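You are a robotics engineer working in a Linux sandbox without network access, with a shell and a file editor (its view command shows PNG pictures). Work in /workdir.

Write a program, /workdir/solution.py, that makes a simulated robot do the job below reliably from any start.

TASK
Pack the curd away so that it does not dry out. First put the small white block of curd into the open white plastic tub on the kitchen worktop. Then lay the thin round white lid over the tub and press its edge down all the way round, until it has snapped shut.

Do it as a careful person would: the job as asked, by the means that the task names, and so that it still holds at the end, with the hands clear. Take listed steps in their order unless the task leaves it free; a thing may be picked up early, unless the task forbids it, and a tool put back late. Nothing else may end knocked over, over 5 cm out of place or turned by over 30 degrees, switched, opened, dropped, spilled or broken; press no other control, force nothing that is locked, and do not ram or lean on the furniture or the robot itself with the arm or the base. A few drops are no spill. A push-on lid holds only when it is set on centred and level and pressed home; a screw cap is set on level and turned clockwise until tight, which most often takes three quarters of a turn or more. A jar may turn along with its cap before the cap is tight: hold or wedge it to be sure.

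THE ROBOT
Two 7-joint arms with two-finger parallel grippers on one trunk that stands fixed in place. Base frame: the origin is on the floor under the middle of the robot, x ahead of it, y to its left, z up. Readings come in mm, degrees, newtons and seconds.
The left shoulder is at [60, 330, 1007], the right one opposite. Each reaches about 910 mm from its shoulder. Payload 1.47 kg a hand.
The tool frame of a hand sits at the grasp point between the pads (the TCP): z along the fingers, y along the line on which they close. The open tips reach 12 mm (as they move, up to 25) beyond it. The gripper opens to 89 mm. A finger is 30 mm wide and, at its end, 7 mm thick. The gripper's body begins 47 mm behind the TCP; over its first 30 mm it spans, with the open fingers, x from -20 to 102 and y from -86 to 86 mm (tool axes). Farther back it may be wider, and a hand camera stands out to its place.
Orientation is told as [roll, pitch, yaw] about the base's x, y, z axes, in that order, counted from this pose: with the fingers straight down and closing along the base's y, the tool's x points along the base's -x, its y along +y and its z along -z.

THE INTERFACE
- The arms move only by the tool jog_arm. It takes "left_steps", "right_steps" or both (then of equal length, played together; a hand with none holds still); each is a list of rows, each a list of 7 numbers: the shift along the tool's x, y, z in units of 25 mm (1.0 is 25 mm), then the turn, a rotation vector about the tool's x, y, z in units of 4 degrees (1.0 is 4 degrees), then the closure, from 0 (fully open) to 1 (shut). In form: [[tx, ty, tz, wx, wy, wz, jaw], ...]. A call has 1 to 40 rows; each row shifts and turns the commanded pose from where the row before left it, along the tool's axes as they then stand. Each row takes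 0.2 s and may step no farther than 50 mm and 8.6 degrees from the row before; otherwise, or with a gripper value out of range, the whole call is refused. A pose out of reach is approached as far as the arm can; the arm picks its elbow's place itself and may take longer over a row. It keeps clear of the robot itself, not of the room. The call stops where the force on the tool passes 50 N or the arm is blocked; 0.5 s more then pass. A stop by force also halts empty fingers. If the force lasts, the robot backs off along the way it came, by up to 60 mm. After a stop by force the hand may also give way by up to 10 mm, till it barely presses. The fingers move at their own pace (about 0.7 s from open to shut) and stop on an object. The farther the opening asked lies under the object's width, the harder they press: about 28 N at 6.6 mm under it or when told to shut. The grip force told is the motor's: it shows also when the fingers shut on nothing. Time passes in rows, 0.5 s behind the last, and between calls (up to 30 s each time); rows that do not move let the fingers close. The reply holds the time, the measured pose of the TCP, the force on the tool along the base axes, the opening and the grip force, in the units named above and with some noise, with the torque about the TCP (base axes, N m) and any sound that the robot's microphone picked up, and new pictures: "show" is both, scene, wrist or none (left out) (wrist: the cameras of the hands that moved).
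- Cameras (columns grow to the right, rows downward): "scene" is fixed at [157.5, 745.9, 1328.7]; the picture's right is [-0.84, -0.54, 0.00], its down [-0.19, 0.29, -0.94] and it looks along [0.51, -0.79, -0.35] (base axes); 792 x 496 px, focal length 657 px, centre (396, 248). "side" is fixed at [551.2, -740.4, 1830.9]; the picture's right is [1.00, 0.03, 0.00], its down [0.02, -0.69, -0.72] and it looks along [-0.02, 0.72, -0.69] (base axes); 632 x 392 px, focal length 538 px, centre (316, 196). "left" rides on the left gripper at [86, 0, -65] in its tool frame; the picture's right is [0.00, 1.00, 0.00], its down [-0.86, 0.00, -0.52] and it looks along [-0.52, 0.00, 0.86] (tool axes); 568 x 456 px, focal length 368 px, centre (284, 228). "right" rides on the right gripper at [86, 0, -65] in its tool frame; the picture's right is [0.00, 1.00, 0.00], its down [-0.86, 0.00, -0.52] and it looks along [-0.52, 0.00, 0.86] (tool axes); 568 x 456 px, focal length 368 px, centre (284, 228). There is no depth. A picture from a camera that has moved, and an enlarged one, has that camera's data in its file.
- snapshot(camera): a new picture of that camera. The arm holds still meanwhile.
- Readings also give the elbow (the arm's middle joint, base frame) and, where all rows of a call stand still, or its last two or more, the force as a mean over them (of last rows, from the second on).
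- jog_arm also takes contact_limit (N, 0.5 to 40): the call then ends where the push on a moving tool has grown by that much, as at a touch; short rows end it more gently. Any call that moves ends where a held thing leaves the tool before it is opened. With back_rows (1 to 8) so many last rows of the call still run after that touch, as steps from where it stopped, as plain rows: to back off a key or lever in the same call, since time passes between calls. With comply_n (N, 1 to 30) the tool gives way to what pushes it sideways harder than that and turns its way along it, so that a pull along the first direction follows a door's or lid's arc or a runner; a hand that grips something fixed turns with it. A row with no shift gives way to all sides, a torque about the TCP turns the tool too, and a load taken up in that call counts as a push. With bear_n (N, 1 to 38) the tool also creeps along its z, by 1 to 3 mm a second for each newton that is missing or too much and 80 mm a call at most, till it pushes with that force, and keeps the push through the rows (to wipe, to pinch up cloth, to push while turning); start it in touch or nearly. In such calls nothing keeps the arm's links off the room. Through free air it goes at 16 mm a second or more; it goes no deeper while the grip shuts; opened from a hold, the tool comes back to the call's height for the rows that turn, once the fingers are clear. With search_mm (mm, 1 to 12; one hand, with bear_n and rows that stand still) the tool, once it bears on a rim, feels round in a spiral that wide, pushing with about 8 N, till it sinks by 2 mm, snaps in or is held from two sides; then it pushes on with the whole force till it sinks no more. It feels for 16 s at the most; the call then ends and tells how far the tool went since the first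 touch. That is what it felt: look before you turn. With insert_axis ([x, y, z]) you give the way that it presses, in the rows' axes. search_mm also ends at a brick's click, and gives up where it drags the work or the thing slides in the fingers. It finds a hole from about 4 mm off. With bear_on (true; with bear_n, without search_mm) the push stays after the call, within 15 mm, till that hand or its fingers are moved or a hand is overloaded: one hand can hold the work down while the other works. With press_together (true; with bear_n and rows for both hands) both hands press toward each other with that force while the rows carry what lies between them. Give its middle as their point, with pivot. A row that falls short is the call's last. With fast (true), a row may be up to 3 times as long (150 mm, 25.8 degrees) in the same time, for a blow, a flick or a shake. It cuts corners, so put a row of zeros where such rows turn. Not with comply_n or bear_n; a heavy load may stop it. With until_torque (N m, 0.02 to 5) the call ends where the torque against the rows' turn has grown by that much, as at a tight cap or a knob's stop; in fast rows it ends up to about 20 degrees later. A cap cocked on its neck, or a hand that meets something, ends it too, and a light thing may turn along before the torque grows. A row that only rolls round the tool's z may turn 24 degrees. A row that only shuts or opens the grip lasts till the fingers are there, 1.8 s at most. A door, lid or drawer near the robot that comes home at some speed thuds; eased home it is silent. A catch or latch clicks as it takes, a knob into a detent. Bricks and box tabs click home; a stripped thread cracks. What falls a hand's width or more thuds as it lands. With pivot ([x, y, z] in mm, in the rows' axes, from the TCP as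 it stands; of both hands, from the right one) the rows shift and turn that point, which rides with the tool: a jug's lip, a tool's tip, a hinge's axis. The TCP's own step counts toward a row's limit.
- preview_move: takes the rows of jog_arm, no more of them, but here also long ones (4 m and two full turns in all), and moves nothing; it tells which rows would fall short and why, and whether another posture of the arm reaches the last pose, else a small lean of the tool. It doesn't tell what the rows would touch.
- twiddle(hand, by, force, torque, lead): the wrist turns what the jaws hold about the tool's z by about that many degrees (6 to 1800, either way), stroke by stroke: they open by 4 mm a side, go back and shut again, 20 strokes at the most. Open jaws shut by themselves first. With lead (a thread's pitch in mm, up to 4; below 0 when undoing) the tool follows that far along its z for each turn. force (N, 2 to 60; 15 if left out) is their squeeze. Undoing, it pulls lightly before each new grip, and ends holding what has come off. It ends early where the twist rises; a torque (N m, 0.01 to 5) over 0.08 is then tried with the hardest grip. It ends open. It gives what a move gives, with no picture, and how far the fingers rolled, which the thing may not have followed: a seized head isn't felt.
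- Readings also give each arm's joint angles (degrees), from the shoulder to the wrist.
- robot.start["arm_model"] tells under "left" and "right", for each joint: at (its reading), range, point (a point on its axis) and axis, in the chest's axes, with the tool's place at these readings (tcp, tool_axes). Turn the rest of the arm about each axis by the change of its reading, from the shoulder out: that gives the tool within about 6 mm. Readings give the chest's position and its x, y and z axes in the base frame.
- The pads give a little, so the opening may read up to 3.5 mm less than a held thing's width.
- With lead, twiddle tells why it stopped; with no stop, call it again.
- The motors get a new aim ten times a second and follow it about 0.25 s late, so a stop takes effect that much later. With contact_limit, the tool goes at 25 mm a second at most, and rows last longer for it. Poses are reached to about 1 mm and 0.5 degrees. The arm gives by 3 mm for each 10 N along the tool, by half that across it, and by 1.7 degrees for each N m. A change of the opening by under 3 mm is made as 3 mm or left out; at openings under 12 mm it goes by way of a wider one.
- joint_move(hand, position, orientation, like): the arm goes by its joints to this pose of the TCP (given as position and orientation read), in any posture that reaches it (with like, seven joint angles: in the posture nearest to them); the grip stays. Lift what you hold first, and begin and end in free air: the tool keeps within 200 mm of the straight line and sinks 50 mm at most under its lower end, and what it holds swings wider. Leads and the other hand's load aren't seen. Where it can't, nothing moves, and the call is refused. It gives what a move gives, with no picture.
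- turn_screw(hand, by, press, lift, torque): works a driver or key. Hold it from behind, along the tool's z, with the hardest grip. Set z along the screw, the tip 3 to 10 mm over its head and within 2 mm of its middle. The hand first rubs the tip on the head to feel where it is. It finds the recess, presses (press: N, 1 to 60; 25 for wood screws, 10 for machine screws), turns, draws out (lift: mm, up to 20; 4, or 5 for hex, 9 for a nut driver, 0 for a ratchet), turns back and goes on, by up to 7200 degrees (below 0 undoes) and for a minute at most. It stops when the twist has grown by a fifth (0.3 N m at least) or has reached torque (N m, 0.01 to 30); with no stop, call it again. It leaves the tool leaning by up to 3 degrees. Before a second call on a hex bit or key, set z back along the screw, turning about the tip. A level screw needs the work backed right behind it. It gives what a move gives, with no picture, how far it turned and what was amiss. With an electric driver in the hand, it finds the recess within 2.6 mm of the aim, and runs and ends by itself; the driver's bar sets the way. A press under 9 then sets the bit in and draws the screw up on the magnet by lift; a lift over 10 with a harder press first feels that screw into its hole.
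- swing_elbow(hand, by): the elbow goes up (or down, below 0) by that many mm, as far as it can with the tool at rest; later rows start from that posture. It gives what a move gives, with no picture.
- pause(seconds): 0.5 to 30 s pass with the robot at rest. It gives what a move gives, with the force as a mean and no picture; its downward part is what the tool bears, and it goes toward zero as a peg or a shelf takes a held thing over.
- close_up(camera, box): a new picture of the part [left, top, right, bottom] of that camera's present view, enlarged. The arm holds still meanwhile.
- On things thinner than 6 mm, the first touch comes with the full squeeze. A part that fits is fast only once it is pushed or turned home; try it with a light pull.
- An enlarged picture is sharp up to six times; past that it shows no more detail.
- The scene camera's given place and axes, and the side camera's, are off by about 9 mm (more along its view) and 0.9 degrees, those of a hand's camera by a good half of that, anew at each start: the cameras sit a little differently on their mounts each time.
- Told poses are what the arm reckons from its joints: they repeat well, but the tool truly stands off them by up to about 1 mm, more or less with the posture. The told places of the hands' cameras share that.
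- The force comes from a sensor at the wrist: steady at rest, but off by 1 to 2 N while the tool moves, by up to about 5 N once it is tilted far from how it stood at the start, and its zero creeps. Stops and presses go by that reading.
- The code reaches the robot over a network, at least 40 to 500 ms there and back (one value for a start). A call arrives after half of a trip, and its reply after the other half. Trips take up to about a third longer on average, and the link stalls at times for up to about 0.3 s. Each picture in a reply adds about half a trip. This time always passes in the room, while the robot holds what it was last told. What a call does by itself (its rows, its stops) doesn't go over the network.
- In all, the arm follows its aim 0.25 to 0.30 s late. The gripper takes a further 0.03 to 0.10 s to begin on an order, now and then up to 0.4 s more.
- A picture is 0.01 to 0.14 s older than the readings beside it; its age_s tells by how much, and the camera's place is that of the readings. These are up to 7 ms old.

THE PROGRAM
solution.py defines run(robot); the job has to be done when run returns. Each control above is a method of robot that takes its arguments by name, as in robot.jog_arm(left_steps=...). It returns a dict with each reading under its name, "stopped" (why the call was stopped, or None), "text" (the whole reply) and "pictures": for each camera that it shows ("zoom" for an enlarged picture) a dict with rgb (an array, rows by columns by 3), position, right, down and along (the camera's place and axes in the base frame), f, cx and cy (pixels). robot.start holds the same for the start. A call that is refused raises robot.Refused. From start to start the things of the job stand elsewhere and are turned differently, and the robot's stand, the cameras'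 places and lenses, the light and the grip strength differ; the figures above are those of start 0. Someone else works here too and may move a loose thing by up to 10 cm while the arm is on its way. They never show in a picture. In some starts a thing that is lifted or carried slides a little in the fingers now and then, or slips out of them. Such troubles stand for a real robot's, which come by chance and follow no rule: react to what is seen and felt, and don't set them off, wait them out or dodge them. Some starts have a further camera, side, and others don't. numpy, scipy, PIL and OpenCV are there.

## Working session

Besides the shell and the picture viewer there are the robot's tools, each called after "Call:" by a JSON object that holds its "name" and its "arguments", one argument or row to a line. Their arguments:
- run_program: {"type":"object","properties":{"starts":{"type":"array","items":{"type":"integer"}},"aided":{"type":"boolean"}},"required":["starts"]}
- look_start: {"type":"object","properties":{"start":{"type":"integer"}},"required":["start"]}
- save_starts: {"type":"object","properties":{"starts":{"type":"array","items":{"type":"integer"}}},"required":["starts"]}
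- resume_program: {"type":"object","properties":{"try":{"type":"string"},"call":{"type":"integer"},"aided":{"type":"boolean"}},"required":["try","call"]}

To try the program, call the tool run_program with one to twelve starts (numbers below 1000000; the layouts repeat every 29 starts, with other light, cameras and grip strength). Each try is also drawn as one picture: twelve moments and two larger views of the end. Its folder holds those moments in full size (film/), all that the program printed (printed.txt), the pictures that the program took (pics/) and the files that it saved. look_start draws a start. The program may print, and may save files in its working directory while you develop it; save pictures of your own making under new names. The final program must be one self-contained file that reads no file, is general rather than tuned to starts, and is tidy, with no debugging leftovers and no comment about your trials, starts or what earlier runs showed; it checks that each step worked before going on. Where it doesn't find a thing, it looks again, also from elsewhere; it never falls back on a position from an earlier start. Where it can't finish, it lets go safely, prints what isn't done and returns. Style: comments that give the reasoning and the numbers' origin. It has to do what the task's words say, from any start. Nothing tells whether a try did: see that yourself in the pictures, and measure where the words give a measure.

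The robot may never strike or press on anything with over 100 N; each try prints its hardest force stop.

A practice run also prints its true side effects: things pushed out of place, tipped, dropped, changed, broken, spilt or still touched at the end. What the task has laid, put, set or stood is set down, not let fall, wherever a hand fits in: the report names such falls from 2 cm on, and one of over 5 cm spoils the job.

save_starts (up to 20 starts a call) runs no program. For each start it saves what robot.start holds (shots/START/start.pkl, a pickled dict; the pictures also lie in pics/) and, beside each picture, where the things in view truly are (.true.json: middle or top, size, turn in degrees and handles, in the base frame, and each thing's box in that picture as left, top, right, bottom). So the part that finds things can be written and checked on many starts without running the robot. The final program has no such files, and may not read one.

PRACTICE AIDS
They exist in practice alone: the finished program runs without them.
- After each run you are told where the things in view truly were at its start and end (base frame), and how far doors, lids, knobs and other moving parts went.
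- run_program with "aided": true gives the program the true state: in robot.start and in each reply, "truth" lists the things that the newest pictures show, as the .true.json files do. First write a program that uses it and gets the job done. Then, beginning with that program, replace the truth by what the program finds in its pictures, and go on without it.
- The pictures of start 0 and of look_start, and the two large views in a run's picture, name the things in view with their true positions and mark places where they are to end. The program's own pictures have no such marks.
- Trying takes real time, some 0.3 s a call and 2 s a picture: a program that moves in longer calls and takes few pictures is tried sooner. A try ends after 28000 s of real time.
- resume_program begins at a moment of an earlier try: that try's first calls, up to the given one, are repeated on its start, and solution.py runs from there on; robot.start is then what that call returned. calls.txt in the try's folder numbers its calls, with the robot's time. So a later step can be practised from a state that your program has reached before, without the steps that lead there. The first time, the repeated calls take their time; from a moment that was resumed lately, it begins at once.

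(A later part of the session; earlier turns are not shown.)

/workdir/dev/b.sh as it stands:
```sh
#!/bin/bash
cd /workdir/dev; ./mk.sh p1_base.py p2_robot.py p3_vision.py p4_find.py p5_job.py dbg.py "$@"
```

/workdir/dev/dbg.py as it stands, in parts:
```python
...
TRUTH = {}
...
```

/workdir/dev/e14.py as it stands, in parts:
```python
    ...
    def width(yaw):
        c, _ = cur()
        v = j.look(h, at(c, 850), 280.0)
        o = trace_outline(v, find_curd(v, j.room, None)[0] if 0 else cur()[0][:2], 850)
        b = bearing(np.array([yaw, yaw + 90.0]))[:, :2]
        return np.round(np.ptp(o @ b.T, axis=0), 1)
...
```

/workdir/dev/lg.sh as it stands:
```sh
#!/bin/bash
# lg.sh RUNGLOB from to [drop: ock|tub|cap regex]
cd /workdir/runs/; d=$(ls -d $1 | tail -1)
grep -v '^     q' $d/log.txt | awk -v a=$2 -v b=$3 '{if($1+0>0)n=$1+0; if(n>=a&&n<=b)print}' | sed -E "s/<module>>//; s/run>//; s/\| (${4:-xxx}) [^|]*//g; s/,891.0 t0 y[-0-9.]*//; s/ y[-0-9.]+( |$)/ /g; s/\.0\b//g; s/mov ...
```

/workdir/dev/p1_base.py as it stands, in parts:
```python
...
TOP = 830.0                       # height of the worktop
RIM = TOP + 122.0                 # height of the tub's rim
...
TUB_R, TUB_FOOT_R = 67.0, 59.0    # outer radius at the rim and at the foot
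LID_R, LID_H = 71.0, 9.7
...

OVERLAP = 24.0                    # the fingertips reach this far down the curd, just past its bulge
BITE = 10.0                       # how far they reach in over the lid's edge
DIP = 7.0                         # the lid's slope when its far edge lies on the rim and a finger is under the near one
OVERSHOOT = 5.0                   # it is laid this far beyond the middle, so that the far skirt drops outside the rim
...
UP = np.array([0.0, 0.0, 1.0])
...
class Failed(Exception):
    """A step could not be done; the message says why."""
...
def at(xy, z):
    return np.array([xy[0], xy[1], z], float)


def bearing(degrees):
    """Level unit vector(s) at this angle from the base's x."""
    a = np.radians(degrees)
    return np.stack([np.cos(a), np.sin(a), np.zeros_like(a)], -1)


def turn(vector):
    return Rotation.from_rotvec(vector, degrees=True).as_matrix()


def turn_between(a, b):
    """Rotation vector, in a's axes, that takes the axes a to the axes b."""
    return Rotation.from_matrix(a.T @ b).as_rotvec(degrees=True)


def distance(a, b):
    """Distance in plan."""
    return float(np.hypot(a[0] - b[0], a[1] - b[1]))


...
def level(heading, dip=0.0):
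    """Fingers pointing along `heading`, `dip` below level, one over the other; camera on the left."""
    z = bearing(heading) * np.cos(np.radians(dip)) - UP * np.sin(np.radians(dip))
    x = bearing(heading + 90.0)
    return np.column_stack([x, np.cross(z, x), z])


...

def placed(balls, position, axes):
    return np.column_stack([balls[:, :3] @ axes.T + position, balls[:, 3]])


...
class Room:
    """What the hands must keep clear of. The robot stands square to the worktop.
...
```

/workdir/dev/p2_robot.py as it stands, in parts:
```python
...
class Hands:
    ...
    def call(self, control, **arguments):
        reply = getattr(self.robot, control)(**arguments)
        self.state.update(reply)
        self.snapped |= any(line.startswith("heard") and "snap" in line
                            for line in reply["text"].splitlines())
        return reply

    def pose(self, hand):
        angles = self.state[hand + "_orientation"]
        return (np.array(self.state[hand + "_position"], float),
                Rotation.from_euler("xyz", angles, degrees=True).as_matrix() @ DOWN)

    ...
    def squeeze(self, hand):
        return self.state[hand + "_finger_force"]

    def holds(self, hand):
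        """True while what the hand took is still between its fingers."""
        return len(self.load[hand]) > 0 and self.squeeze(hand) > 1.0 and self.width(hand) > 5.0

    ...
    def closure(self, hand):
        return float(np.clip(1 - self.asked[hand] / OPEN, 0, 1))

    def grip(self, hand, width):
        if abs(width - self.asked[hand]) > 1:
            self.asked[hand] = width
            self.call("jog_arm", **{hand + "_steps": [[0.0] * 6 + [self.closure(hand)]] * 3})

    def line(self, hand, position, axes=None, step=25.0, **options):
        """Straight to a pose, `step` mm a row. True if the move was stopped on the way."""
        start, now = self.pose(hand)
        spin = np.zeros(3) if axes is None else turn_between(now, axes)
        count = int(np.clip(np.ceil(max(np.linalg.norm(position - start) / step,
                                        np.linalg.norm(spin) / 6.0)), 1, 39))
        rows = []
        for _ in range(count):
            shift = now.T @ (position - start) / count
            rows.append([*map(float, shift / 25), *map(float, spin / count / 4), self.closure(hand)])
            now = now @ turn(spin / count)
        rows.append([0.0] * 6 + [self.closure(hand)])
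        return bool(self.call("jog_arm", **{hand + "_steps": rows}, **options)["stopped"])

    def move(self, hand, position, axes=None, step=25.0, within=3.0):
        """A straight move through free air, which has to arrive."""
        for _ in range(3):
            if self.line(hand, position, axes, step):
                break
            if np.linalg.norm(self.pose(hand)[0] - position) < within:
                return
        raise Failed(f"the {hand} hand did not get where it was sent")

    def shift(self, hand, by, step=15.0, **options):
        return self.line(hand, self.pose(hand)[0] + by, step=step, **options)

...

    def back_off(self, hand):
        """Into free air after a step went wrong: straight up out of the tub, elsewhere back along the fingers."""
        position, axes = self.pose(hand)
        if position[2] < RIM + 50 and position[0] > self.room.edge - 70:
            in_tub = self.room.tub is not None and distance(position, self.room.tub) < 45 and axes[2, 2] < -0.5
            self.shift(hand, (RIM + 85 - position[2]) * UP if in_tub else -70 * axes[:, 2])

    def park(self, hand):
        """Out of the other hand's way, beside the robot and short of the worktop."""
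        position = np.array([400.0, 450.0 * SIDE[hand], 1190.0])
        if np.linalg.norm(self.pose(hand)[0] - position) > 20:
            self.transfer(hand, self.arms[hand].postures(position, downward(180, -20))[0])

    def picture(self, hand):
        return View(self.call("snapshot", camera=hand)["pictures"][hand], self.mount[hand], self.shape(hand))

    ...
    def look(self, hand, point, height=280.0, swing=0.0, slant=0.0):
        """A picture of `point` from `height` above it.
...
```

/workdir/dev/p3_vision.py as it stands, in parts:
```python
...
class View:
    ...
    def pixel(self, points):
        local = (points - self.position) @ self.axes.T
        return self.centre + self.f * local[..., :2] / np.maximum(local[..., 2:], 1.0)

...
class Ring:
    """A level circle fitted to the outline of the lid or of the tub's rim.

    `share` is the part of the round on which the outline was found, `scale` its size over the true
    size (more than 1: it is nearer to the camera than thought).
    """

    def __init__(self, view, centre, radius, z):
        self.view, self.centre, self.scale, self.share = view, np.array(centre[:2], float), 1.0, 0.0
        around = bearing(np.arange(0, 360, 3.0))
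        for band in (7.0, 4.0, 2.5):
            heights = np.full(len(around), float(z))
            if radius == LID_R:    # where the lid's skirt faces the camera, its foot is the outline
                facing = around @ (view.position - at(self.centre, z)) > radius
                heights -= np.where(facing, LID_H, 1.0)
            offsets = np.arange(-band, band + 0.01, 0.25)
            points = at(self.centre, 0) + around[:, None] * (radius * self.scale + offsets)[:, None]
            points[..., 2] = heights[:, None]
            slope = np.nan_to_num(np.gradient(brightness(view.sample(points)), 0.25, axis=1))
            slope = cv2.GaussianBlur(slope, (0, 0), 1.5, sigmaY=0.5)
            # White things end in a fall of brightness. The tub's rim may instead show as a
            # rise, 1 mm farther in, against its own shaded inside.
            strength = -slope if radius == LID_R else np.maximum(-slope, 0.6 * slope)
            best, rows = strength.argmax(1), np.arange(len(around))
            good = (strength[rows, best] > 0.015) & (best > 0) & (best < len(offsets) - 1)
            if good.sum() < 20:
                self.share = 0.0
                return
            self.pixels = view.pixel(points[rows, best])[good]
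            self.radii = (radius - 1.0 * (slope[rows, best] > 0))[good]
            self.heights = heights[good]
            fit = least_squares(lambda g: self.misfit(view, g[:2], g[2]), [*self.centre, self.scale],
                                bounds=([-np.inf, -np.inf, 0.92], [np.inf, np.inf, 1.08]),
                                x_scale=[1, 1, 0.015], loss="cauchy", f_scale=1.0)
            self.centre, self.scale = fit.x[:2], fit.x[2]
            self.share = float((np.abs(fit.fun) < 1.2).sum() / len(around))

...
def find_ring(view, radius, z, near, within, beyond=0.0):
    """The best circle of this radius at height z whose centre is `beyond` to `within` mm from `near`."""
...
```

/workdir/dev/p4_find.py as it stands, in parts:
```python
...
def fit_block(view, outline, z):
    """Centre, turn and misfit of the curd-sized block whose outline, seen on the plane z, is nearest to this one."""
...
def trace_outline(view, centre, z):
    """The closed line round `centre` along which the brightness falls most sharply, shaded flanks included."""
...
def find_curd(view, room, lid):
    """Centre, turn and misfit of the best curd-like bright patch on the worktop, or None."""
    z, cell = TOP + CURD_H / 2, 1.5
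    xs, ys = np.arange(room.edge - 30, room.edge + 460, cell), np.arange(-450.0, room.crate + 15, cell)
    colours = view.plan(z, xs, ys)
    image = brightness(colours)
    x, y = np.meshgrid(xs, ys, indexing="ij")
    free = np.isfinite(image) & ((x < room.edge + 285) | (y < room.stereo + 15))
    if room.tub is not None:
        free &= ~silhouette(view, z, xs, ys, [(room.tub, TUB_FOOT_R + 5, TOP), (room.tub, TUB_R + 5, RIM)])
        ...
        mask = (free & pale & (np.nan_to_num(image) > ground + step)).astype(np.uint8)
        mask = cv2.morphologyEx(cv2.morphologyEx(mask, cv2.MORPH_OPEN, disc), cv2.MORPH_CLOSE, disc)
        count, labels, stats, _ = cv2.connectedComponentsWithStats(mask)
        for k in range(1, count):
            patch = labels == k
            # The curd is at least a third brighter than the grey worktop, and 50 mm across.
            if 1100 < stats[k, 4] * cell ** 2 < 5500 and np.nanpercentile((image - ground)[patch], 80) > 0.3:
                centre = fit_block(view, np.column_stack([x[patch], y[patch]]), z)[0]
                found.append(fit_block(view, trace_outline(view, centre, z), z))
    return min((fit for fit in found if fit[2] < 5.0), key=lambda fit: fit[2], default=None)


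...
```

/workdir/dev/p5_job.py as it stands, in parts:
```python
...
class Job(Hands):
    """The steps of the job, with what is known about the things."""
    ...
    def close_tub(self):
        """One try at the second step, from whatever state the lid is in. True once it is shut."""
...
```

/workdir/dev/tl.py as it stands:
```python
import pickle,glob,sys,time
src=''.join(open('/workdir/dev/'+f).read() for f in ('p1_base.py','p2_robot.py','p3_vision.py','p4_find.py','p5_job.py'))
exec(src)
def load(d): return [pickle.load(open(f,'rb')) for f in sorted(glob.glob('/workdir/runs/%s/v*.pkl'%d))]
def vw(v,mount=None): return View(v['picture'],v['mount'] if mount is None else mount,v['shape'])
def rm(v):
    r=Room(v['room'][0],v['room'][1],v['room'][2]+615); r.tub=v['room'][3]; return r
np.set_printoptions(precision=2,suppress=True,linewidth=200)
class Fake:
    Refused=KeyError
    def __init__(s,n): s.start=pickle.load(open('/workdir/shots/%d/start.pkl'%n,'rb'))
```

Call:
{"name": "resume_program", "arguments": {
  "try": "020_start6",
  "call": 43,
  "aided": true
}}

```text
start 6: the program ran to its end; ended at 277 s after 134 calls; force stops 0; side effects: none; picture: runs/024_start6/film.png
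truly, at the start (base frame, mm): curd block middle [701.0, 295.0, 850.0], turned 91.0 degrees; cream tub middle [686.0, 129.0, 891.0], turned 82.0 degrees; stereo tuning knob middle [777.0, 278.0, 1020.0], turned to 0.0 degrees (shut 0.0, open 270.0); cream tub cap middle [630.0, -100.0, 835.0], turned 180.0 degrees; stereo volume knob middle [778.0, 373.0, 1020.0], turned to 0.0 degrees (shut 0.0, open 240.0)
truly, at the end (base frame, mm): curd block middle [649.0, 262.0, 857.0], turned 2.0 degrees; cream tub middle [686.0, 129.0, 891.0], turned 82.0 degrees; far cassette flap middle [781.0, 308.0, 911.0], turned to -0.0 degrees (shut 0.0, open 38.0); stereo tuning knob middle [777.0, 278.0, 1020.0], turned to 0.0 degrees (shut 0.0, open 270.0); stereo volume knob middle [778.0, 373.0, 1020.0], turned to 0.0 degrees (shut 0.0, open 240.0); near cassette flap middle [781.0, 438.0, 911.0], turned to -0.0 degrees (shut 0.0, open 38.0); stereo power knob middle [777.0, 468.0, 1020.0], turned to 0.0 degrees (shut 0.0, open 70.0); middle kitchen drawer middle [708.0, 210.0, 725.0], slid to 0.0 (shut 0.0, open 343.0); honey jar middle [610.0, 593.0, 883.0], turned -120.0 degrees; stereo middle [919.0, 373.0, 998.0], turned -90.0 degrees; low crate middle [635.0, 683.0, 915.0], turned -90.0 degrees; near kitchen drawer middle [708.0, 630.0, 725.0], slid to 0.0 (shut 0.0, open 343.0); glue bottle middle [880.0, 423.0, 1215.0], turned 180.0 degrees; cream tub cap middle [630.0, -100.0, 835.0], turned 180.0 degrees
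truly, parts that move: stereo tuning knob turns from 0 (shut) to 270 (open) degrees: 0 at the start, 0 to 0 on the way, 0 at the end; stereo volume knob turns from 0 (shut) to 240 (open) degrees: 0 at the start, 0 to 0 on the way, 0 at the end; far cassette flap turns from 0 (shut) to 38 (open) degrees: -0 at the start, -0 to -0 on the way, -0 at the end; near cassette flap turns from 0 (shut) to 38 (open) degrees: -0 at the start, -0 to -0 on the way, -0 at the end; middle kitchen drawer slides from 0 (shut) to 343 (open) mm: 0 at the start, 0 to 0 on the way, 0 at the end; stereo power knob turns from 0 (shut) to 70 (open) degrees: 0 at the start, 0 to 0 on the way, 0 at the end; near kitchen drawer slides from 0 (shut) to 343 (open) mm: 0 at the start, 0 to 0 on the way, 0 at the end
46:47.2/2.5 [-15 t12 1.5] [-16 t11 1.9] [-16 t12 1.7] 
 45:46.4/2.5 [-13 t1 2.1] [-14 t1 2.9] [-13 t0 2.1] 
 44:45.6/3.0 [-13 t0 3.2] [-13 t0 2.8] [-14 t1 2.3] 
 44:45.6/2.2 [-153 t92 0.1S] [-105 t92 0.1] [-34 t92 0.1] 
 44:43.5/0.0 [-155 t92 0.1] [-105 t92 0.0] [-34 t92 0.1] 
 44:43.5/0.1 [-156 t92 0.1] [-105 t92 0.1] [-35 t92 0.1] 
 43:42.4/0.1 43:42.4/0.0 43:42.4/0.1 43:42.4/0.0 43:42.4/0.1 43:42.4/0.1 46:45.6/0.2 42:41.6/0.0 42:41.6/0.1 42:41.6/0.0 42:41.6/0.1 42:41.6/0.0 42:41.6/0.0 46:45.6/0.0 41:40.5/0.1 41:41.6/0.1 41:41.6/0.0 41:41.6/0.1 46:45.6/0.0
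```

```bash
cd /workdir/dev; grep -vE "picture" ../runs/024_start6/log.txt | sed -E 's/^([0-9]+) [^ ]+ l (t[0-9]+) p ([^ ]+) .* F ([^ ]+) (w [0-9.]+ ff [0-9.]+ ?(STOP)?) *\| (ock [^|]*).*/\1 \2 \3 F \4 \5 \7/' | cut -c1-130| sed -n 1,36p
```

```text
1 t68 648.2,324.0,869.1 F 0.2,-0.3,0.3 w 59.9 ff 0.1  ock 651.0,325.0,850.0 t0 y95.0 
2 t69 648.3,324.1,862.2 F 0.3,-0.3,0.4 w 59.9 ff 0.2  ock 651.0,325.0,850.0 t0 y95.0 
4 t72 648.4,323.9,863.1 F 0.7,-0.2,1.7 w 47.2 ff 2.6  ock 649.0,325.0,850.0 t0 y95.0 
6 t77 648.1,323.9,1011.1 F 0.2,0.0,-0.7 w 46.7 ff 1.5  ock 649.0,324.0,996.0 t12 y97.0 
7 t78 607.5,263.4,961.9 F 0.0,0.0,-1.0 w 46.7 ff 1.9  ock 608.0,263.0,946.0 t11 y97.0 
8 t80 648.3,324.8,891.7 F 0.0,-0.2,-1.2 w 46.7 ff 1.7  ock 649.0,324.0,876.0 t12 y97.0 
9 t82 648.2,323.5,868.6 F 0.4,0.1,-0.9 w 46.7 ff 1.4 STOP ock 648.0,324.0,853.0 t0 y97.0 
10 t84 648.2,323.5,868.7 F 0.2,-0.3,0.2 w 59.7 ff 0.1  ock 648.0,325.0,850.0 t0 y97.0 
11 t85 648.2,324.4,862.4 F 0.4,0.2,0.5 w 59.7 ff 0.0  ock 648.0,325.0,850.0 t0 y97.0 
13 t88 648.5,324.5,863.2 F 0.8,-0.2,2.2 w 45.9 ff 2.5  ock 649.0,325.0,850.0 t0 y97.0 
15 t92 648.4,324.6,1010.9 F -0.2,-0.3,-0.9 w 45.9 ff 2.1  ock 648.0,325.0,998.0 t1 y98.0 
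16 t94 608.1,263.7,962.7 F 0.0,0.0,-0.9 w 45.9 ff 2.9  ock 608.0,264.0,949.0 t1 y98.0 
17 t96 648.5,324.1,892.0 F 0.0,-0.2,-0.6 w 45.9 ff 2.1  ock 649.0,324.0,879.0 t0 y97.0 
18 t98 649.3,323.8,863.2 F 0.4,-0.5,0.8 w 45.9 ff 2.3 STOP ock 649.0,324.0,850.0 t0 y97.0 
19 t100 649.3,323.8,863.2 F -0.1,-0.3,0.7 w 59.7 ff 0.0  ock 649.0,324.0,850.0 t0 y97.0 
20 t101 647.4,324.5,862.1 F 0.3,0.1,0.4 w 59.7 ff 0.1  ock 649.0,324.0,850.0 t0 y97.0 
22 t104 647.9,324.2,863.4 F 0.4,-0.3,2.7 w 45.6 ff 3.0  ock 648.0,324.0,850.0 t0 y97.0 
24 t108 647.5,323.7,1011.0 F 0.3,0.0,-0.8 w 45.1 ff 3.2  ock 648.0,323.0,998.0 t0 y98.0 
25 t110 607.9,264.6,962.3 F 0.2,0.0,-0.9 w 45.1 ff 2.8  ock 608.0,264.0,949.0 t0 y97.0 
26 t112 648.3,323.9,891.6 F -0.2,-0.3,-0.7 w 45.1 ff 2.3  ock 649.0,323.0,878.0 t1 y97.0 
27 t114 648.4,324.5,863.1 F -0.3,-0.1,0.6 w 45.1 ff 2.6 STOP ock 648.0,324.0,850.0 t0 y97.0 
28 t116 648.4,324.5,863.1 F -0.2,-0.2,0.2 w 59.9 ff 0.0  ock 648.0,324.0,850.0 t0 y97.0 
29 t117 648.2,324.6,861.7 F 0.1,-0.2,0.3 w 59.9 ff 0.0  ock 648.0,324.0,850.0 t0 y97.0 
31 t120 648.2,324.5,862.8 F 0.2,-0.4,2.1 w 45.6 ff 2.4  ock 648.0,324.0,850.0 t0 y97.0 
33 t124 647.2,324.1,1010.4 F 0.3,-0.2,0.1 w 43.5 ff 0.1 STOP ock 649.0,262.0,857.0 t92 y2.0 
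   >> ['heard: thud', 'stopped in row 11 (left hand): the held thing left the tool; the commanded pose is now the measured one']
34 t125 608.2,264.0,962.4 F 0.0,-0.2,0.4 w 43.5 ff 0.1  ock 649.0,262.0,857.0 t92 y2.0 
35 t128 648.0,324.0,891.3 F 0.3,-0.5,0.3 w 43.5 ff 0.1  ock 649.0,262.0,857.0 t92 y2.0 
36 t130 648.3,324.0,861.9 F 0.3,-0.3,0.3 w 43.5 ff 0.1  ock 649.0,262.0,857.0 t92 y2.0 
37 t131 648.3,324.0,861.9 F 0.2,-0.3,0.0 w 59.7 ff 0.1  ock 649.0,262.0,857.0 t92 y2.0 
38 t132 648.3,324.0,861.9 F 0.1,0.0,0.4 w 59.7 ff 0.1  ock 649.0,262.0,857.0 t92 y2.0 
40 t135 648.3,324.0,861.9 F 0.3,-0.1,0.1 w 43.5 ff 0.0  ock 649.0,262.0,857.0 t92 y2.0 
42 t140 648.4,324.3,1011.8 F -0.1,-0.1,0.1 w 43.5 ff 0.1  ock 649.0,262.0,857.0 t92 y2.0 
43 t141 607.8,264.1,962.4 F 0.0,-0.2,0.2 w 43.5 ff 0.0  ock 649.0,262.0,857.0 t92 y2.0 
44 t143 648.3,324.2,890.9 F -0.1,-0.1,-0.1 w 43.5 ff 0.1  ock 649.0,262.0,857.0 t92 y2.0 
45 t146 648.1,323.5,862.1 F 0.1,-0.3,0.4 w 43.5 ff 0.1  ock 649.0,262.0,857.0 t92 y2.0 
```

```bash
cd /workdir/dev; cat > e15.py <<'E'
def run(robot):
    j = Job(robot); h = 'left'; j.asked[h] = 82.0
    def g(w):
        j.grip(h, w); a = (j.width(h), j.squeeze(h), 'S' if j.state['stopped'] else '')
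        r = j.call('pause', seconds=1.0); return '%.0f:%s%.1f/%.1f' % (w, '(%.1f/%.1f)' % a[:2] if a[2] else '', j.width(h), j.squeeze(h))
    out = []
    p, A = j.pose(h); p = p - 7 * UP
    j.grip(h, 60.0); j.line(h, p, A, step=4.)
    for w in [46] + [44]*8 + [46] + [43]*6 + [46] + [42]*5 + [46] + [41]*4 + [46] + [40]*3 + [46]:
        j.grip(h, 60.0); out.append(g(float(w)))
    print(' '.join(out))
    j.grip(h, 82.0); j.shift(h, 55 * UP); j.picture(h)
E
./b.sh e15.py
```

```text
(no output)
```

Call:
{"name": "resume_program", "arguments": {
  "try": "020_start6",
  "call": 43
}}

```text
start 6: the program ran to its end; ended at 219 s after 100 calls; force stops 0; side effects: none; picture: runs/025_start6/film.png
truly, at the start (base frame, mm): curd block middle [701.0, 295.0, 850.0], turned 91.0 degrees; cream tub middle [686.0, 129.0, 891.0], turned 82.0 degrees; stereo tuning knob middle [777.0, 278.0, 1020.0], turned to 0.0 degrees (shut 0.0, open 270.0); cream tub cap middle [630.0, -100.0, 835.0], turned 180.0 degrees; stereo volume knob middle [778.0, 373.0, 1020.0], turned to 0.0 degrees (shut 0.0, open 240.0)
truly, at the end (base frame, mm): curd block middle [648.0, 326.0, 850.0], turned 98.0 degrees; cream tub middle [686.0, 129.0, 891.0], turned 82.0 degrees; far cassette flap middle [781.0, 308.0, 911.0], turned to -0.0 degrees (shut 0.0, open 38.0); stereo tuning knob middle [777.0, 278.0, 1020.0], turned to 0.0 degrees (shut 0.0, open 270.0); stereo volume knob middle [778.0, 373.0, 1020.0], turned to 0.0 degrees (shut 0.0, open 240.0); near cassette flap middle [781.0, 438.0, 911.0], turned to -0.0 degrees (shut 0.0, open 38.0); stereo power knob middle [777.0, 468.0, 1020.0], turned to 0.0 degrees (shut 0.0, open 70.0); middle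 kitchen drawer middle [708.0, 210.0, 725.0], slid to 0.0 (shut 0.0, open 343.0); honey jar middle [610.0, 593.0, 883.0], turned -120.0 degrees; stereo middle [919.0, 373.0, 998.0], turned -90.0 degrees; low crate middle [635.0, 683.0, 915.0], turned -90.0 degrees; near kitchen drawer middle [708.0, 630.0, 725.0], slid to 0.0 (shut 0.0, open 343.0); glue bottle middle [880.0, 423.0, 1215.0], turned 180.0 degrees; cream tub cap middle [630.0, -100.0, 835.0], turned 180.0 degrees
truly, parts that move: stereo tuning knob turns from 0 (shut) to 270 (open) degrees: 0 at the start, 0 to 0 on the way, 0 at the end; stereo volume knob turns from 0 (shut) to 240 (open) degrees: 0 at the start, 0 to 0 on the way, 0 at the end; far cassette flap turns from 0 (shut) to 38 (open) degrees: -0 at the start, -0 to -0 on the way, -0 at the end; near cassette flap turns from 0 (shut) to 38 (open) degrees: -0 at the start, -0 to -0 on the way, -0 at the end; middle kitchen drawer slides from 0 (shut) to 343 (open) mm: 0 at the start, 0 to 0 on the way, 0 at the end; stereo power knob turns from 0 (shut) to 70 (open) degrees: 0 at the start, 0 to 0 on the way, 0 at the end; near kitchen drawer slides from 0 (shut) to 343 (open) mm: 0 at the start, 0 to 0 on the way, 0 at the end
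46:47.2/2.3 44:45.9/2.5 44:45.1/3.6 44:45.6/2.2 44:45.1/3.1 44:45.6/3.0 44:(47.5/7.0)45.9/4.1 44:45.1/3.0 44:45.6/2.6 46:46.4/2.5 43:44.3/3.8 43:44.8/3.6 43:44.3/3.8 43:44.0/3.2 43:44.8/2.9 43:44.3/3.8 46:47.2/2.1 42:43.5/4.8 42:43.5/4.4 42:43.5/4.3 42:43.5/4.0 42:43.5/4.2 46:46.4/1.5 41:43.2/4.5 41:43.2/5.0 41:43.2/4.8 41:43.2/4.8 46:46.7/2.2 40:42.4/5.4 40:42.4/6.2 40:42.4/5.6 46:47.2/1.6
```

```bash
cd /workdir/dev; cat > e16.py <<'E'
def run(robot):
    j = Job(robot); h = 'right'; j.asked[h] = 0.0
    def st(tag):
        j.call('pause', seconds=.5)
        c, t = TRUTH['cream tub cap'], TRUTH['cream tub']
        print(tag, np.round(j.pose(h)[0], 1), j.state['right_contact_force'], c['centre'], c['tilt'], c['foot_top_z'], t['centre'][:2], t['tilt'])
    p, A = j.pose(h)
    j.picture('left'); st('0')
    j.line(h, p + 3.5 * UP, level(0, 8), step=2.); st('up')
    j.grip(h, 16.0); st('open')
    for k in range(6):
        j.shift(h, np.array([-4., 0, 0]), step=2.); st('b')
    j.shift(h, np.array([-40., 0, 30]))
    j.room = Room(524, 472, 200); j.room.tub = np.array([686., 129])
    j.mount['left'] = np.array(%s)
    j.picture('left')
    j.park('right')
    for sl in (25, 35, 45):
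        j.look("left", at(j.room.tub, RIM - 40), 300.0, 0, sl)
    print(j.close_tub()); st('end'); j.park('left')
E
python3 - <<'E'
import pickle
v=pickle.load(open('/workdir/runs/020_start6/v139.pkl','rb'))
s=open('/workdir/dev/e16.py').read().replace('%s',str([round(float(x),3) for x in v['mount']]))
open('/workdir/dev/e16.py','w').write(s)
E
./b.sh e16.py
```

```text
(no output)
```

Call:
{"name": "resume_program", "arguments": {
  "try": "020_start6",
  "call": 141,
  "aided": true
}}

```text
start 6: the program ran to its end; ended at 270 s after 38 calls; force stops 0; side effects: curd broken; picture: runs/026_start6/film.png
truly, at the start (base frame, mm): curd block middle [701.0, 295.0, 850.0], turned 91.0 degrees; cream tub middle [686.0, 129.0, 891.0], turned 82.0 degrees; stereo tuning knob middle [777.0, 278.0, 1020.0], turned to 0.0 degrees (shut 0.0, open 270.0); cream tub cap middle [630.0, -100.0, 835.0], turned 180.0 degrees; stereo volume knob middle [778.0, 373.0, 1020.0], turned to 0.0 degrees (shut 0.0, open 240.0)
truly, at the end (base frame, mm): curd block middle [635.0, 328.0, 850.0], turned 85.0 degrees; cream tub middle [680.0, 123.0, 891.0], turned 79.0 degrees; honey jar middle [610.0, 593.0, 883.0], turned -120.0 degrees; stereo power knob middle [777.0, 468.0, 1020.0], turned to 0.0 degrees (shut 0.0, open 70.0); stereo volume knob middle [778.0, 373.0, 1020.0], turned to 0.0 degrees (shut 0.0, open 240.0); stereo tuning knob middle [777.0, 278.0, 1020.0], turned to 0.0 degrees (shut 0.0, open 270.0)
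truly, parts that move: stereo tuning knob turns from 0 (shut) to 270 (open) degrees: 0 at the start, 0 to 0 on the way, 0 at the end; stereo volume knob turns from 0 (shut) to 240 (open) degrees: 0 at the start, 0 to 0 on the way, 0 at the end; far cassette flap turns from 0 (shut) to 38 (open) degrees: -0 at the start, -0 to -0 on the way, -0 at the end; near cassette flap turns from 0 (shut) to 38 (open) degrees: -0 at the start, -0 to -0 on the way, -0 at the end; middle kitchen drawer slides from 0 (shut) to 343 (open) mm: 0 at the start, 0 to 0 on the way, 0 at the end; stereo power knob turns from 0 (shut) to 70 (open) degrees: 0 at the start, 0 to 0 on the way, 0 at the end; near kitchen drawer slides from 0 (shut) to 343 (open) mm: 0 at the start, 0 to 0 on the way, 0 at the end; far kitchen drawer slides from 0 (shut) to 343 (open) mm: 0 at the start, 0 to 0 on the way, 0 at the end
0 [606.3 129.5 972.3] [0.3, -0.2, 0.9] [692.0, 129.0, 963.0] 6 [950.0, 975.0] [687.0, 121.0] 0
up [606.6 129.4 974.8] [0.5, 0.0, 0.0] [692.0, 130.0, 963.0] 7 [949.0, 978.0] [687.0, 121.0] 0
open [606.6 129.4 974.7] [0.5, -0.1, -0.2] [692.0, 130.0, 961.0] 10 [939.0, 982.0] [687.0, 121.0] 0
b [602.7 129.3 974.7] [0.4, -0.1, -0.1] [693.0, 129.0, 960.0] 9 [940.0, 980.0] [687.0, 121.0] 0
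b [598.4 129.2 974.8] [0.5, 0.0, -0.3] [693.0, 129.0, 956.0] 5 [942.0, 969.0] [687.0, 121.0] 0
b [594.5 130.  974.9] [0.3, 0.0, -0.1] [693.0, 129.0, 956.0] 5 [942.0, 969.0] [687.0, 121.0] 0
b [590.2 129.5 974.5] [0.5, 0.2, -0.1] [693.0, 129.0, 956.0] 5 [942.0, 969.0] [687.0, 121.0] 0
b [586.8 129.5 974.6] [0.7, -0.1, 0.0] [693.0, 129.0, 956.0] 5 [942.0, 969.0] [687.0, 121.0] 0
b [582.6 129.  975.1] [0.7, 0.0, -0.1] [693.0, 129.0, 956.0] 5 [942.0, 969.0] [687.0, 121.0] 0
False
end [ 400.2 -450.1 1190.2] [0.6, 0.1, 0.0] [684.0, 129.0, 956.0] 5 [943.0, 969.0] [680.0, 123.0] 0
```

```bash
cd /workdir/dev; ./lg.sh '026*' 18 40 ock | cut -c1-180; python3 - <<'E'
exec(open('tl.py').read())
V=load('026_start6'); print([v['who'] for v in V])
ims=[]
for v in V[:6]:
    W=vw(v); im=v['picture']['rgb'].copy(); c=v['truth']['cream tub']['centre']
    for p in W.pixel(at(c,TOP)+TUB_FOOT_R*bearing(np.arange(0,360,15.))): cv2.circle(im,(int(p[0]),int(p[1])),1,(255,0,0),-1)
    ims.append(im[40:420,84:484])
cv2.imwrite('/tmp/a.png',np.vstack([np.hstack(ims[:3]),np.hstack(ims[3:6])])[...,::-1])
E
```

```text
19 shift>line r t237 p 542.3,129.8,1005.2 o 82.1,-0.4,-89.5 F 0.4,0.1,-0.2 w 15.7 ff 0  | tub 687,121 | cap 693,129,956 t5 
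20 picture l t237 p 648.3,139.8,1131.6 o 0,31.2,162.1 F -0.6,0.9,3.3 w 88.8 ff 0.1  | tub 687,121 | cap 693,129,956 t5 
21 park>transfer r t240 p 399.7,-450.1,1190.6 o 0.2,20,-179.9 F 0.4,0.3,0.1 w 15.7 ff 0.1  | tub 687,121 | cap 693,129,956 t5 
22 look>transfer l t242 p 571.5,165.4,1076.2 o 0.1,56.2,162.2 F -0.6,0.6,5.9 w 88.8 ff 0.1  | tub 687,121 | cap 693,129,956 t5 
23 look>picture l t242 p 571.5,165.4,1076.2 o 0.1,56.2,162.2 F -0.6,0.6,5.9 w 88.8 ff 0.1  | tub 687,121 | cap 693,129,956 t5 
24 look>transfer l t244 p 547.1,174.1,1052.5 o -0.4,66.2,161.9 F -0.8,0.5,6.8 w 88.8 ff 0.1  | tub 687,121 | cap 693,129,956 t5 
25 look>picture l t244 p 547.1,174.1,1052.5 o -0.4,66.2,161.9 F -0.8,0.5,6.8 w 88.8 ff 0.1  | tub 687,121 | cap 693,129,956 t5 
26 look>transfer l t248 p 517,129,1025.3 o -0.5,76,179.7 F -0.4,1.1,7.1 w 88.8 ff 0  | tub 687,121 | cap 693,129,956 t5 
27 look>picture l t248 p 517,129,1025.3 o -0.5,76,179.7 F -0.4,1.1,7.1 w 88.8 ff 0  | tub 687,121 | cap 693,129,956 t5 
28 close_tub>look>transfer l t252 p 648.2,141.7,1132.1 o 0,31.2,162.4 F -0.6,0.6,3.4 w 88.8 ff 0  | tub 687,121 | cap 693,129,956 t5 
29 close_tub>look>picture l t252 p 648.2,141.7,1132.1 o 0,31.2,162.4 F -0.6,0.6,3.4 w 88.8 ff 0  | tub 687,121 | cap 693,129,956 t5 
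on tub [ 5.27565107 -1.56423925] 1 0.9948838898625054 True
30 close_tub>push>grip l t254 p 648.2,141.7,1131.9 o -0.1,31.2,162.4 F -0.7,0.6,3.3 w 0 ff 17.9  | tub 687,121 | cap 693,129,956 t5 
31 close_tub>push>transfer l t256 p 774.2,102.3,1016 o 24,-0.1,-106.5 F -0.8,0.7,3 w 0 ff 18  | tub 687,121 | cap 693,129,956 t5 
32 close_tub>push>line l t260 p 774.9,102.8,971.5 o 24,0,-106.6 F -0.6,0.4,2.7 w 0 ff 17.9  | tub 687,121 | cap 693,129,956 t5 
33 close_tub>push>line l t262 p 760.2,107.1,971.5 o 23.9,0,-106.6 F -0.4,0.8,2.6 w 0 ff 17.8  | tub 680,123 | cap 684,129,956 t5 
34 push>shift>line l t263 p 766.1,105.1,970.9 o 24,0,-106.6 F -0.6,0.4,2.4 w 0 ff 17.6  | tub 680,123 | cap 684,129,956 t5 
35 push>shift>line l t264 p 766,105.1,1020.7 o 24,0,-106.6 F -0.6,0.4,2.9 w 0 ff 18.3  | tub 680,123 | cap 684,129,956 t5 
37 park>transfer l t267 p 653.9,104.7,1070.8 o 24.2,0,-106.6 F -0.6,0.4,2.6 w 0 ff 17.9  | tub 680,123 | cap 684,129,956 t5 
38 park>transfer l t270 p 399.3,449.9,1189.6 o 0,20.2,-179.9 F -0.3,0.6,2.1 w 0 ff 17.8  | tub 680,123
['<module>>run>picture', '<module>>run>picture', 'run>look>picture', 'run>look>picture', 'run>look>picture', 'close_tub>look>picture']
```

View /tmp/a.png

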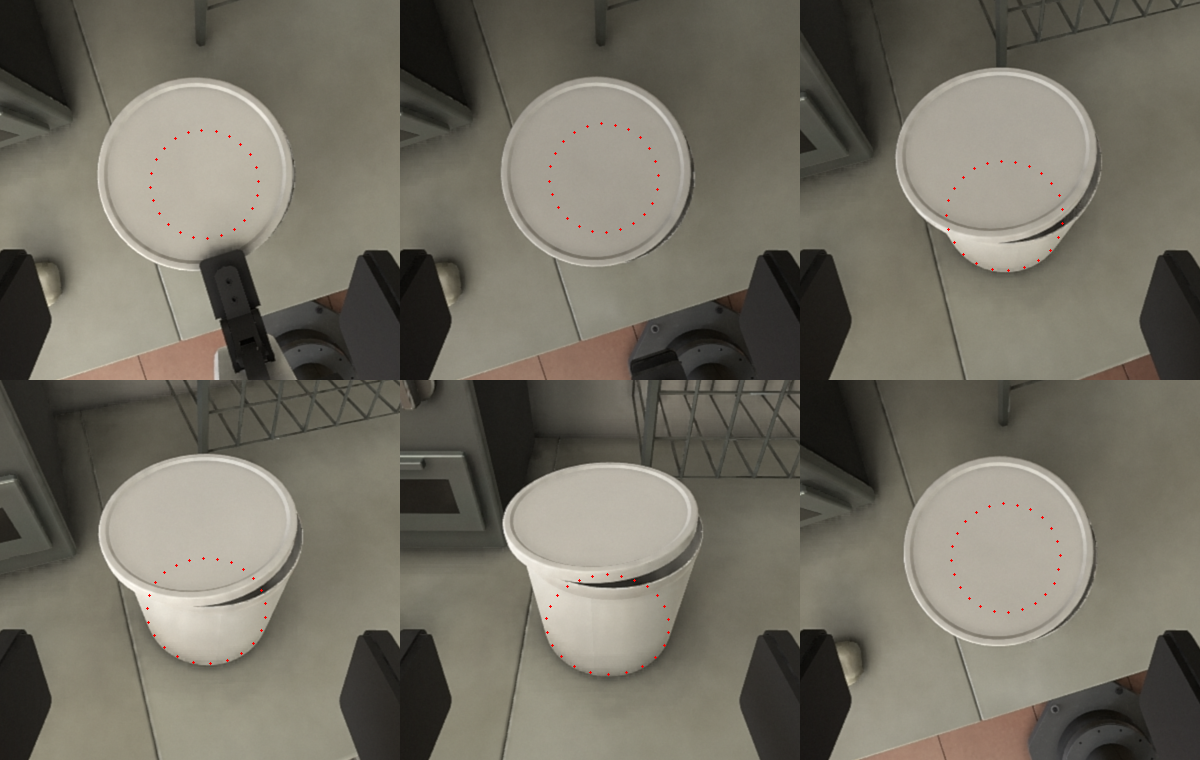

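```bash
cd /workdir/dev
python3 - <<'E'
import re
def sub(f, a, b, n=1):
    s=open(f).read(); assert s.count(a)>=1, (f,a); open(f,'w').write(s.replace(a,b) if n==0 else s.replace(a,b,n))
def between(f, a, b, new):
    s=open(f).read(); i=s.index(a); j=s.index(b,i+1) if b else len(s); open(f,'w').write(s[:i]+new+s[j:])

sub('p1_base.py','''OVERLAP = 24.0                    # the fingertips reach this far down the curd, just past its bulge''',
'''OVERLAP = 30.0                    # the fingertips reach this far down the curd, well past its bulge
CURD_GIVE = 2.0                   # it gives by this many mm for each newton of grip''')
between('p1_base.py','DIP = 7.0','CARRY =','''LAID = RIM + 23.0                 # height of the pinch when laying: the lower finger, 11 mm thick, opens clear of the rim
DIP = 8.0                         # with the 3 degrees that the lid sags, this slope puts its far edge on the rim
OVERSHOOT = 6.0                   # it is lowered this far beyond the middle, so that the far skirt drops outside the rim
''')
sub('p1_base.py','''def placed(balls''','''def lid_balls(centre):
    """The lid between level fingers as balls in the tool frame, thick enough to cover its sag."""
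    ring = (LID_R - 8) * bearing(np.arange(0, 360, 20.0))[:, [0, 2, 1]]
    return np.column_stack([centre + np.vstack([ring, ring / 2]), np.full(36, 8.0)])


def placed(balls''')

# ---- moving
between('p2_robot.py','    def line(self','    def move(self','''    def line(self, hand, position, axes=None, step=25.0, **options):
        """Straight to a pose, `step` mm a row. True if the move was stopped on the way."""
        for _ in range(4):
            start, now = self.pose(hand)
            spin = np.zeros(3) if axes is None else turn_between(now, axes)
            count = int(np.clip(np.ceil(max(np.linalg.norm(position - start) / step,
                                            np.linalg.norm(spin) / 6.0)), 1, 39))
            rows = []
            for _ in range(count):
                shift = now.T @ (position - start) / count
                rows.append([*map(float, shift / 25), *map(float, spin / count / 4), self.closure(hand)])
                now = now @ turn(spin / count)
            rows.append([0.0] * 6 + [self.closure(hand)])
            stopped = self.call("jog_arm", **{hand + "_steps": rows}, **options)["stopped"]
            if not stopped or "left the tool" not in str(stopped):
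                return bool(stopped)
            # A thing that only shifts between the pads stops the move too; it goes on if the grip holds.
            self.call("pause", seconds=0.5)
            if not self.holds(hand):
                raise Failed(f"what the {hand} hand held slipped out")
        return True

''')
between('p2_robot.py','    def back_off(self','    def park(self','''    def back_off(self, hand):
        """Into free air after a step went wrong: straight up over the tub, elsewhere back along the fingers."""
        position, axes = self.pose(hand)
        if position[2] < RIM + 50 and position[0] > self.room.edge - 70:
            in_tub = self.room.tub is not None and distance(position, self.room.tub) < 45 and axes[2, 2] < -0.5
            if in_tub or self.holds(hand) and position[2] > RIM:
                self.shift(hand, (RIM + (85 if in_tub else 50) - position[2]) * UP)
            elif not self.holds(hand) or axes[2, 2] < -0.5:
                self.shift(hand, -70 * axes[:, 2])

''')

# ---- vision
sub('p3_vision.py','''            good = (strength[rows, best] > 0.015) & (best > 0) & (best < len(offsets) - 1)
''','''            good = (strength[rows, best] > 0.015) & (best > 0) & (best < len(offsets) - 1)
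            if radius == TUB_FOOT_R:    # only the side that faces the camera shows
                good &= around @ (view.position - at(self.centre, z)) > radius + 30
''')
sub('p3_vision.py','strength = -slope if radius == LID_R else np.maximum(-slope, 0.6 * slope)','strength = np.maximum(-slope, 0.6 * slope) if radius == TUB_R else -slope')
sub('p3_vision.py','''bounds=([-np.inf, -np.inf, 0.92], [np.inf, np.inf, 1.08]),''','''bounds=([-np.inf, -np.inf, 1 - play], [np.inf, np.inf, 1 + play]),''')
sub('p3_vision.py','''        for band in (7.0, 4.0, 2.5):
''','''        play = 0.002 if radius == TUB_FOOT_R else 0.08    # a short arc does not tell its size
        for band in (7.0, 4.0, 2.5):
''')
sub('p3_vision.py',"fitted to the outline of the lid or of the tub's rim.","fitted to the outline of the lid, or of the tub's rim or foot.")
sub('p4_find.py','''                found.append(fit_block(view, trace_outline(view, centre, z), z))
''','''                outline = trace_outline(view, centre, z)
                found.append((*fit_block(view, outline, z), outline))
''')
sub('p4_find.py','"""Centre, turn and misfit of the best curd-like','"""Centre, turn, misfit and outline of the best curd-like')
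E
python3 - <<'E'
exec(open('tl.py').read())
for d in sorted(glob.glob('/workdir/runs/0[12]*')):
    d=d.split('/')[-1]
    for v in load(d):
        if 'cream tub' not in v['truth'] or v['hand']!='left': continue
        W=vw(v); c=np.array(v['truth']['cream tub']['centre'])
        D=distance(W.position,c)
        if 'calib' in v['who'] and D>80 or d.startswith('026') and D>80:
            last=[x for x in load(d) if x['hand']=='left'][-1]; W=vw(v,last['mount'])
            r=find_ring(W,TUB_FOOT_R,TOP,c[:2]+[30,20],120); print(d,'D%.0f'%D,r.centre-c[:2],round(r.share,2))
        if v['who'].endswith('take_curd>picture') and d[:3] in ('018','019','020'):
            f=find_curd(W,rm(v),v['lid']); print('   curd z%.0f'%v['pose'][0][2], None if f is None else (f[0]-v['truth']['curd block']['centre'][:2],round(f[2],1)))
E
```

```text
Traceback (most recent call last):
  File "<stdin>", line 6, in <module>
  File "<string>", line 5, in vw
KeyError: 'shape'
```

```bash
cd /workdir/dev; python3 - <<'E'
exec(open('tl.py').read())
for d in sorted(glob.glob('/workdir/runs/0[12]*')):
    d=d.split('/')[-1]; VS=load(d)
    for v in VS:
        if 'cream tub' not in v['truth'] or v['hand']!='left' or 'shape' not in v: continue
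        W=vw(v); c=np.array(v['truth']['cream tub']['centre'])
        D=distance(W.position,c)
        if 'calib' in v['who'] and D>80 or d.startswith('026') and D>80:
            last=[x for x in VS if x['hand']=='left'][-1]; W=vw(v,last['mount'])
            r=find_ring(W,TUB_FOOT_R,TOP,c[:2]+[30,20],120); print(d,'D%.0f'%D,r.centre-c[:2],round(r.share,2))
        if v['who'].endswith('take_curd>picture') and d[:3] in ('018','019','020'):
            f=find_curd(W,rm(v),v['lid']); print('   curd z%.0f'%v['pose'][0][2], None if f is None else (f[0]-v['truth']['curd block']['centre'][:2],round(f[2],1)))
E
```

```text
014_start20 D103 [ 5.12 -2.42] 0.0
014_start5 D108 [ 5. -7.] 0.0
015_start5 D108 [-1.  5.] 0.0
016_start5 D108 [-1.  5.] 0.0
017_start6 D98 [-1.86 -0.25] 0.0
018_start6 D98 [1. 5.] 0.0
   curd z938 (array([-3.43, -0.55]), 2.1)
019_start6 D99 [-1.77 -0.22] 0.0
   curd z917 (array([-3.13, -0.33]), 2.1)
   curd z870 (array([-5.09, -1.02]), 2.8)
020_start6 D98 [ 5. -7.] 0.0
   curd z917 (array([-2.32, -0.57]), 2.1)
   curd z917 (array([-2.96,  1.62]), 2.0)
   curd z869 None
   curd z917 (array([-2.5,  1.1]), 2.3)
   curd z870 None
   curd z916 (array([-1.75, -0.53]), 2.5)
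   curd z868 (array([-46.28, -25.13]), 3.0)
026_start6 D133 [-1.69  0.1 ] 0.27
026_start6 D178 [-1.83  0.19] 0.33
026_start6 D215 [-1.54  0.17] 0.37
```

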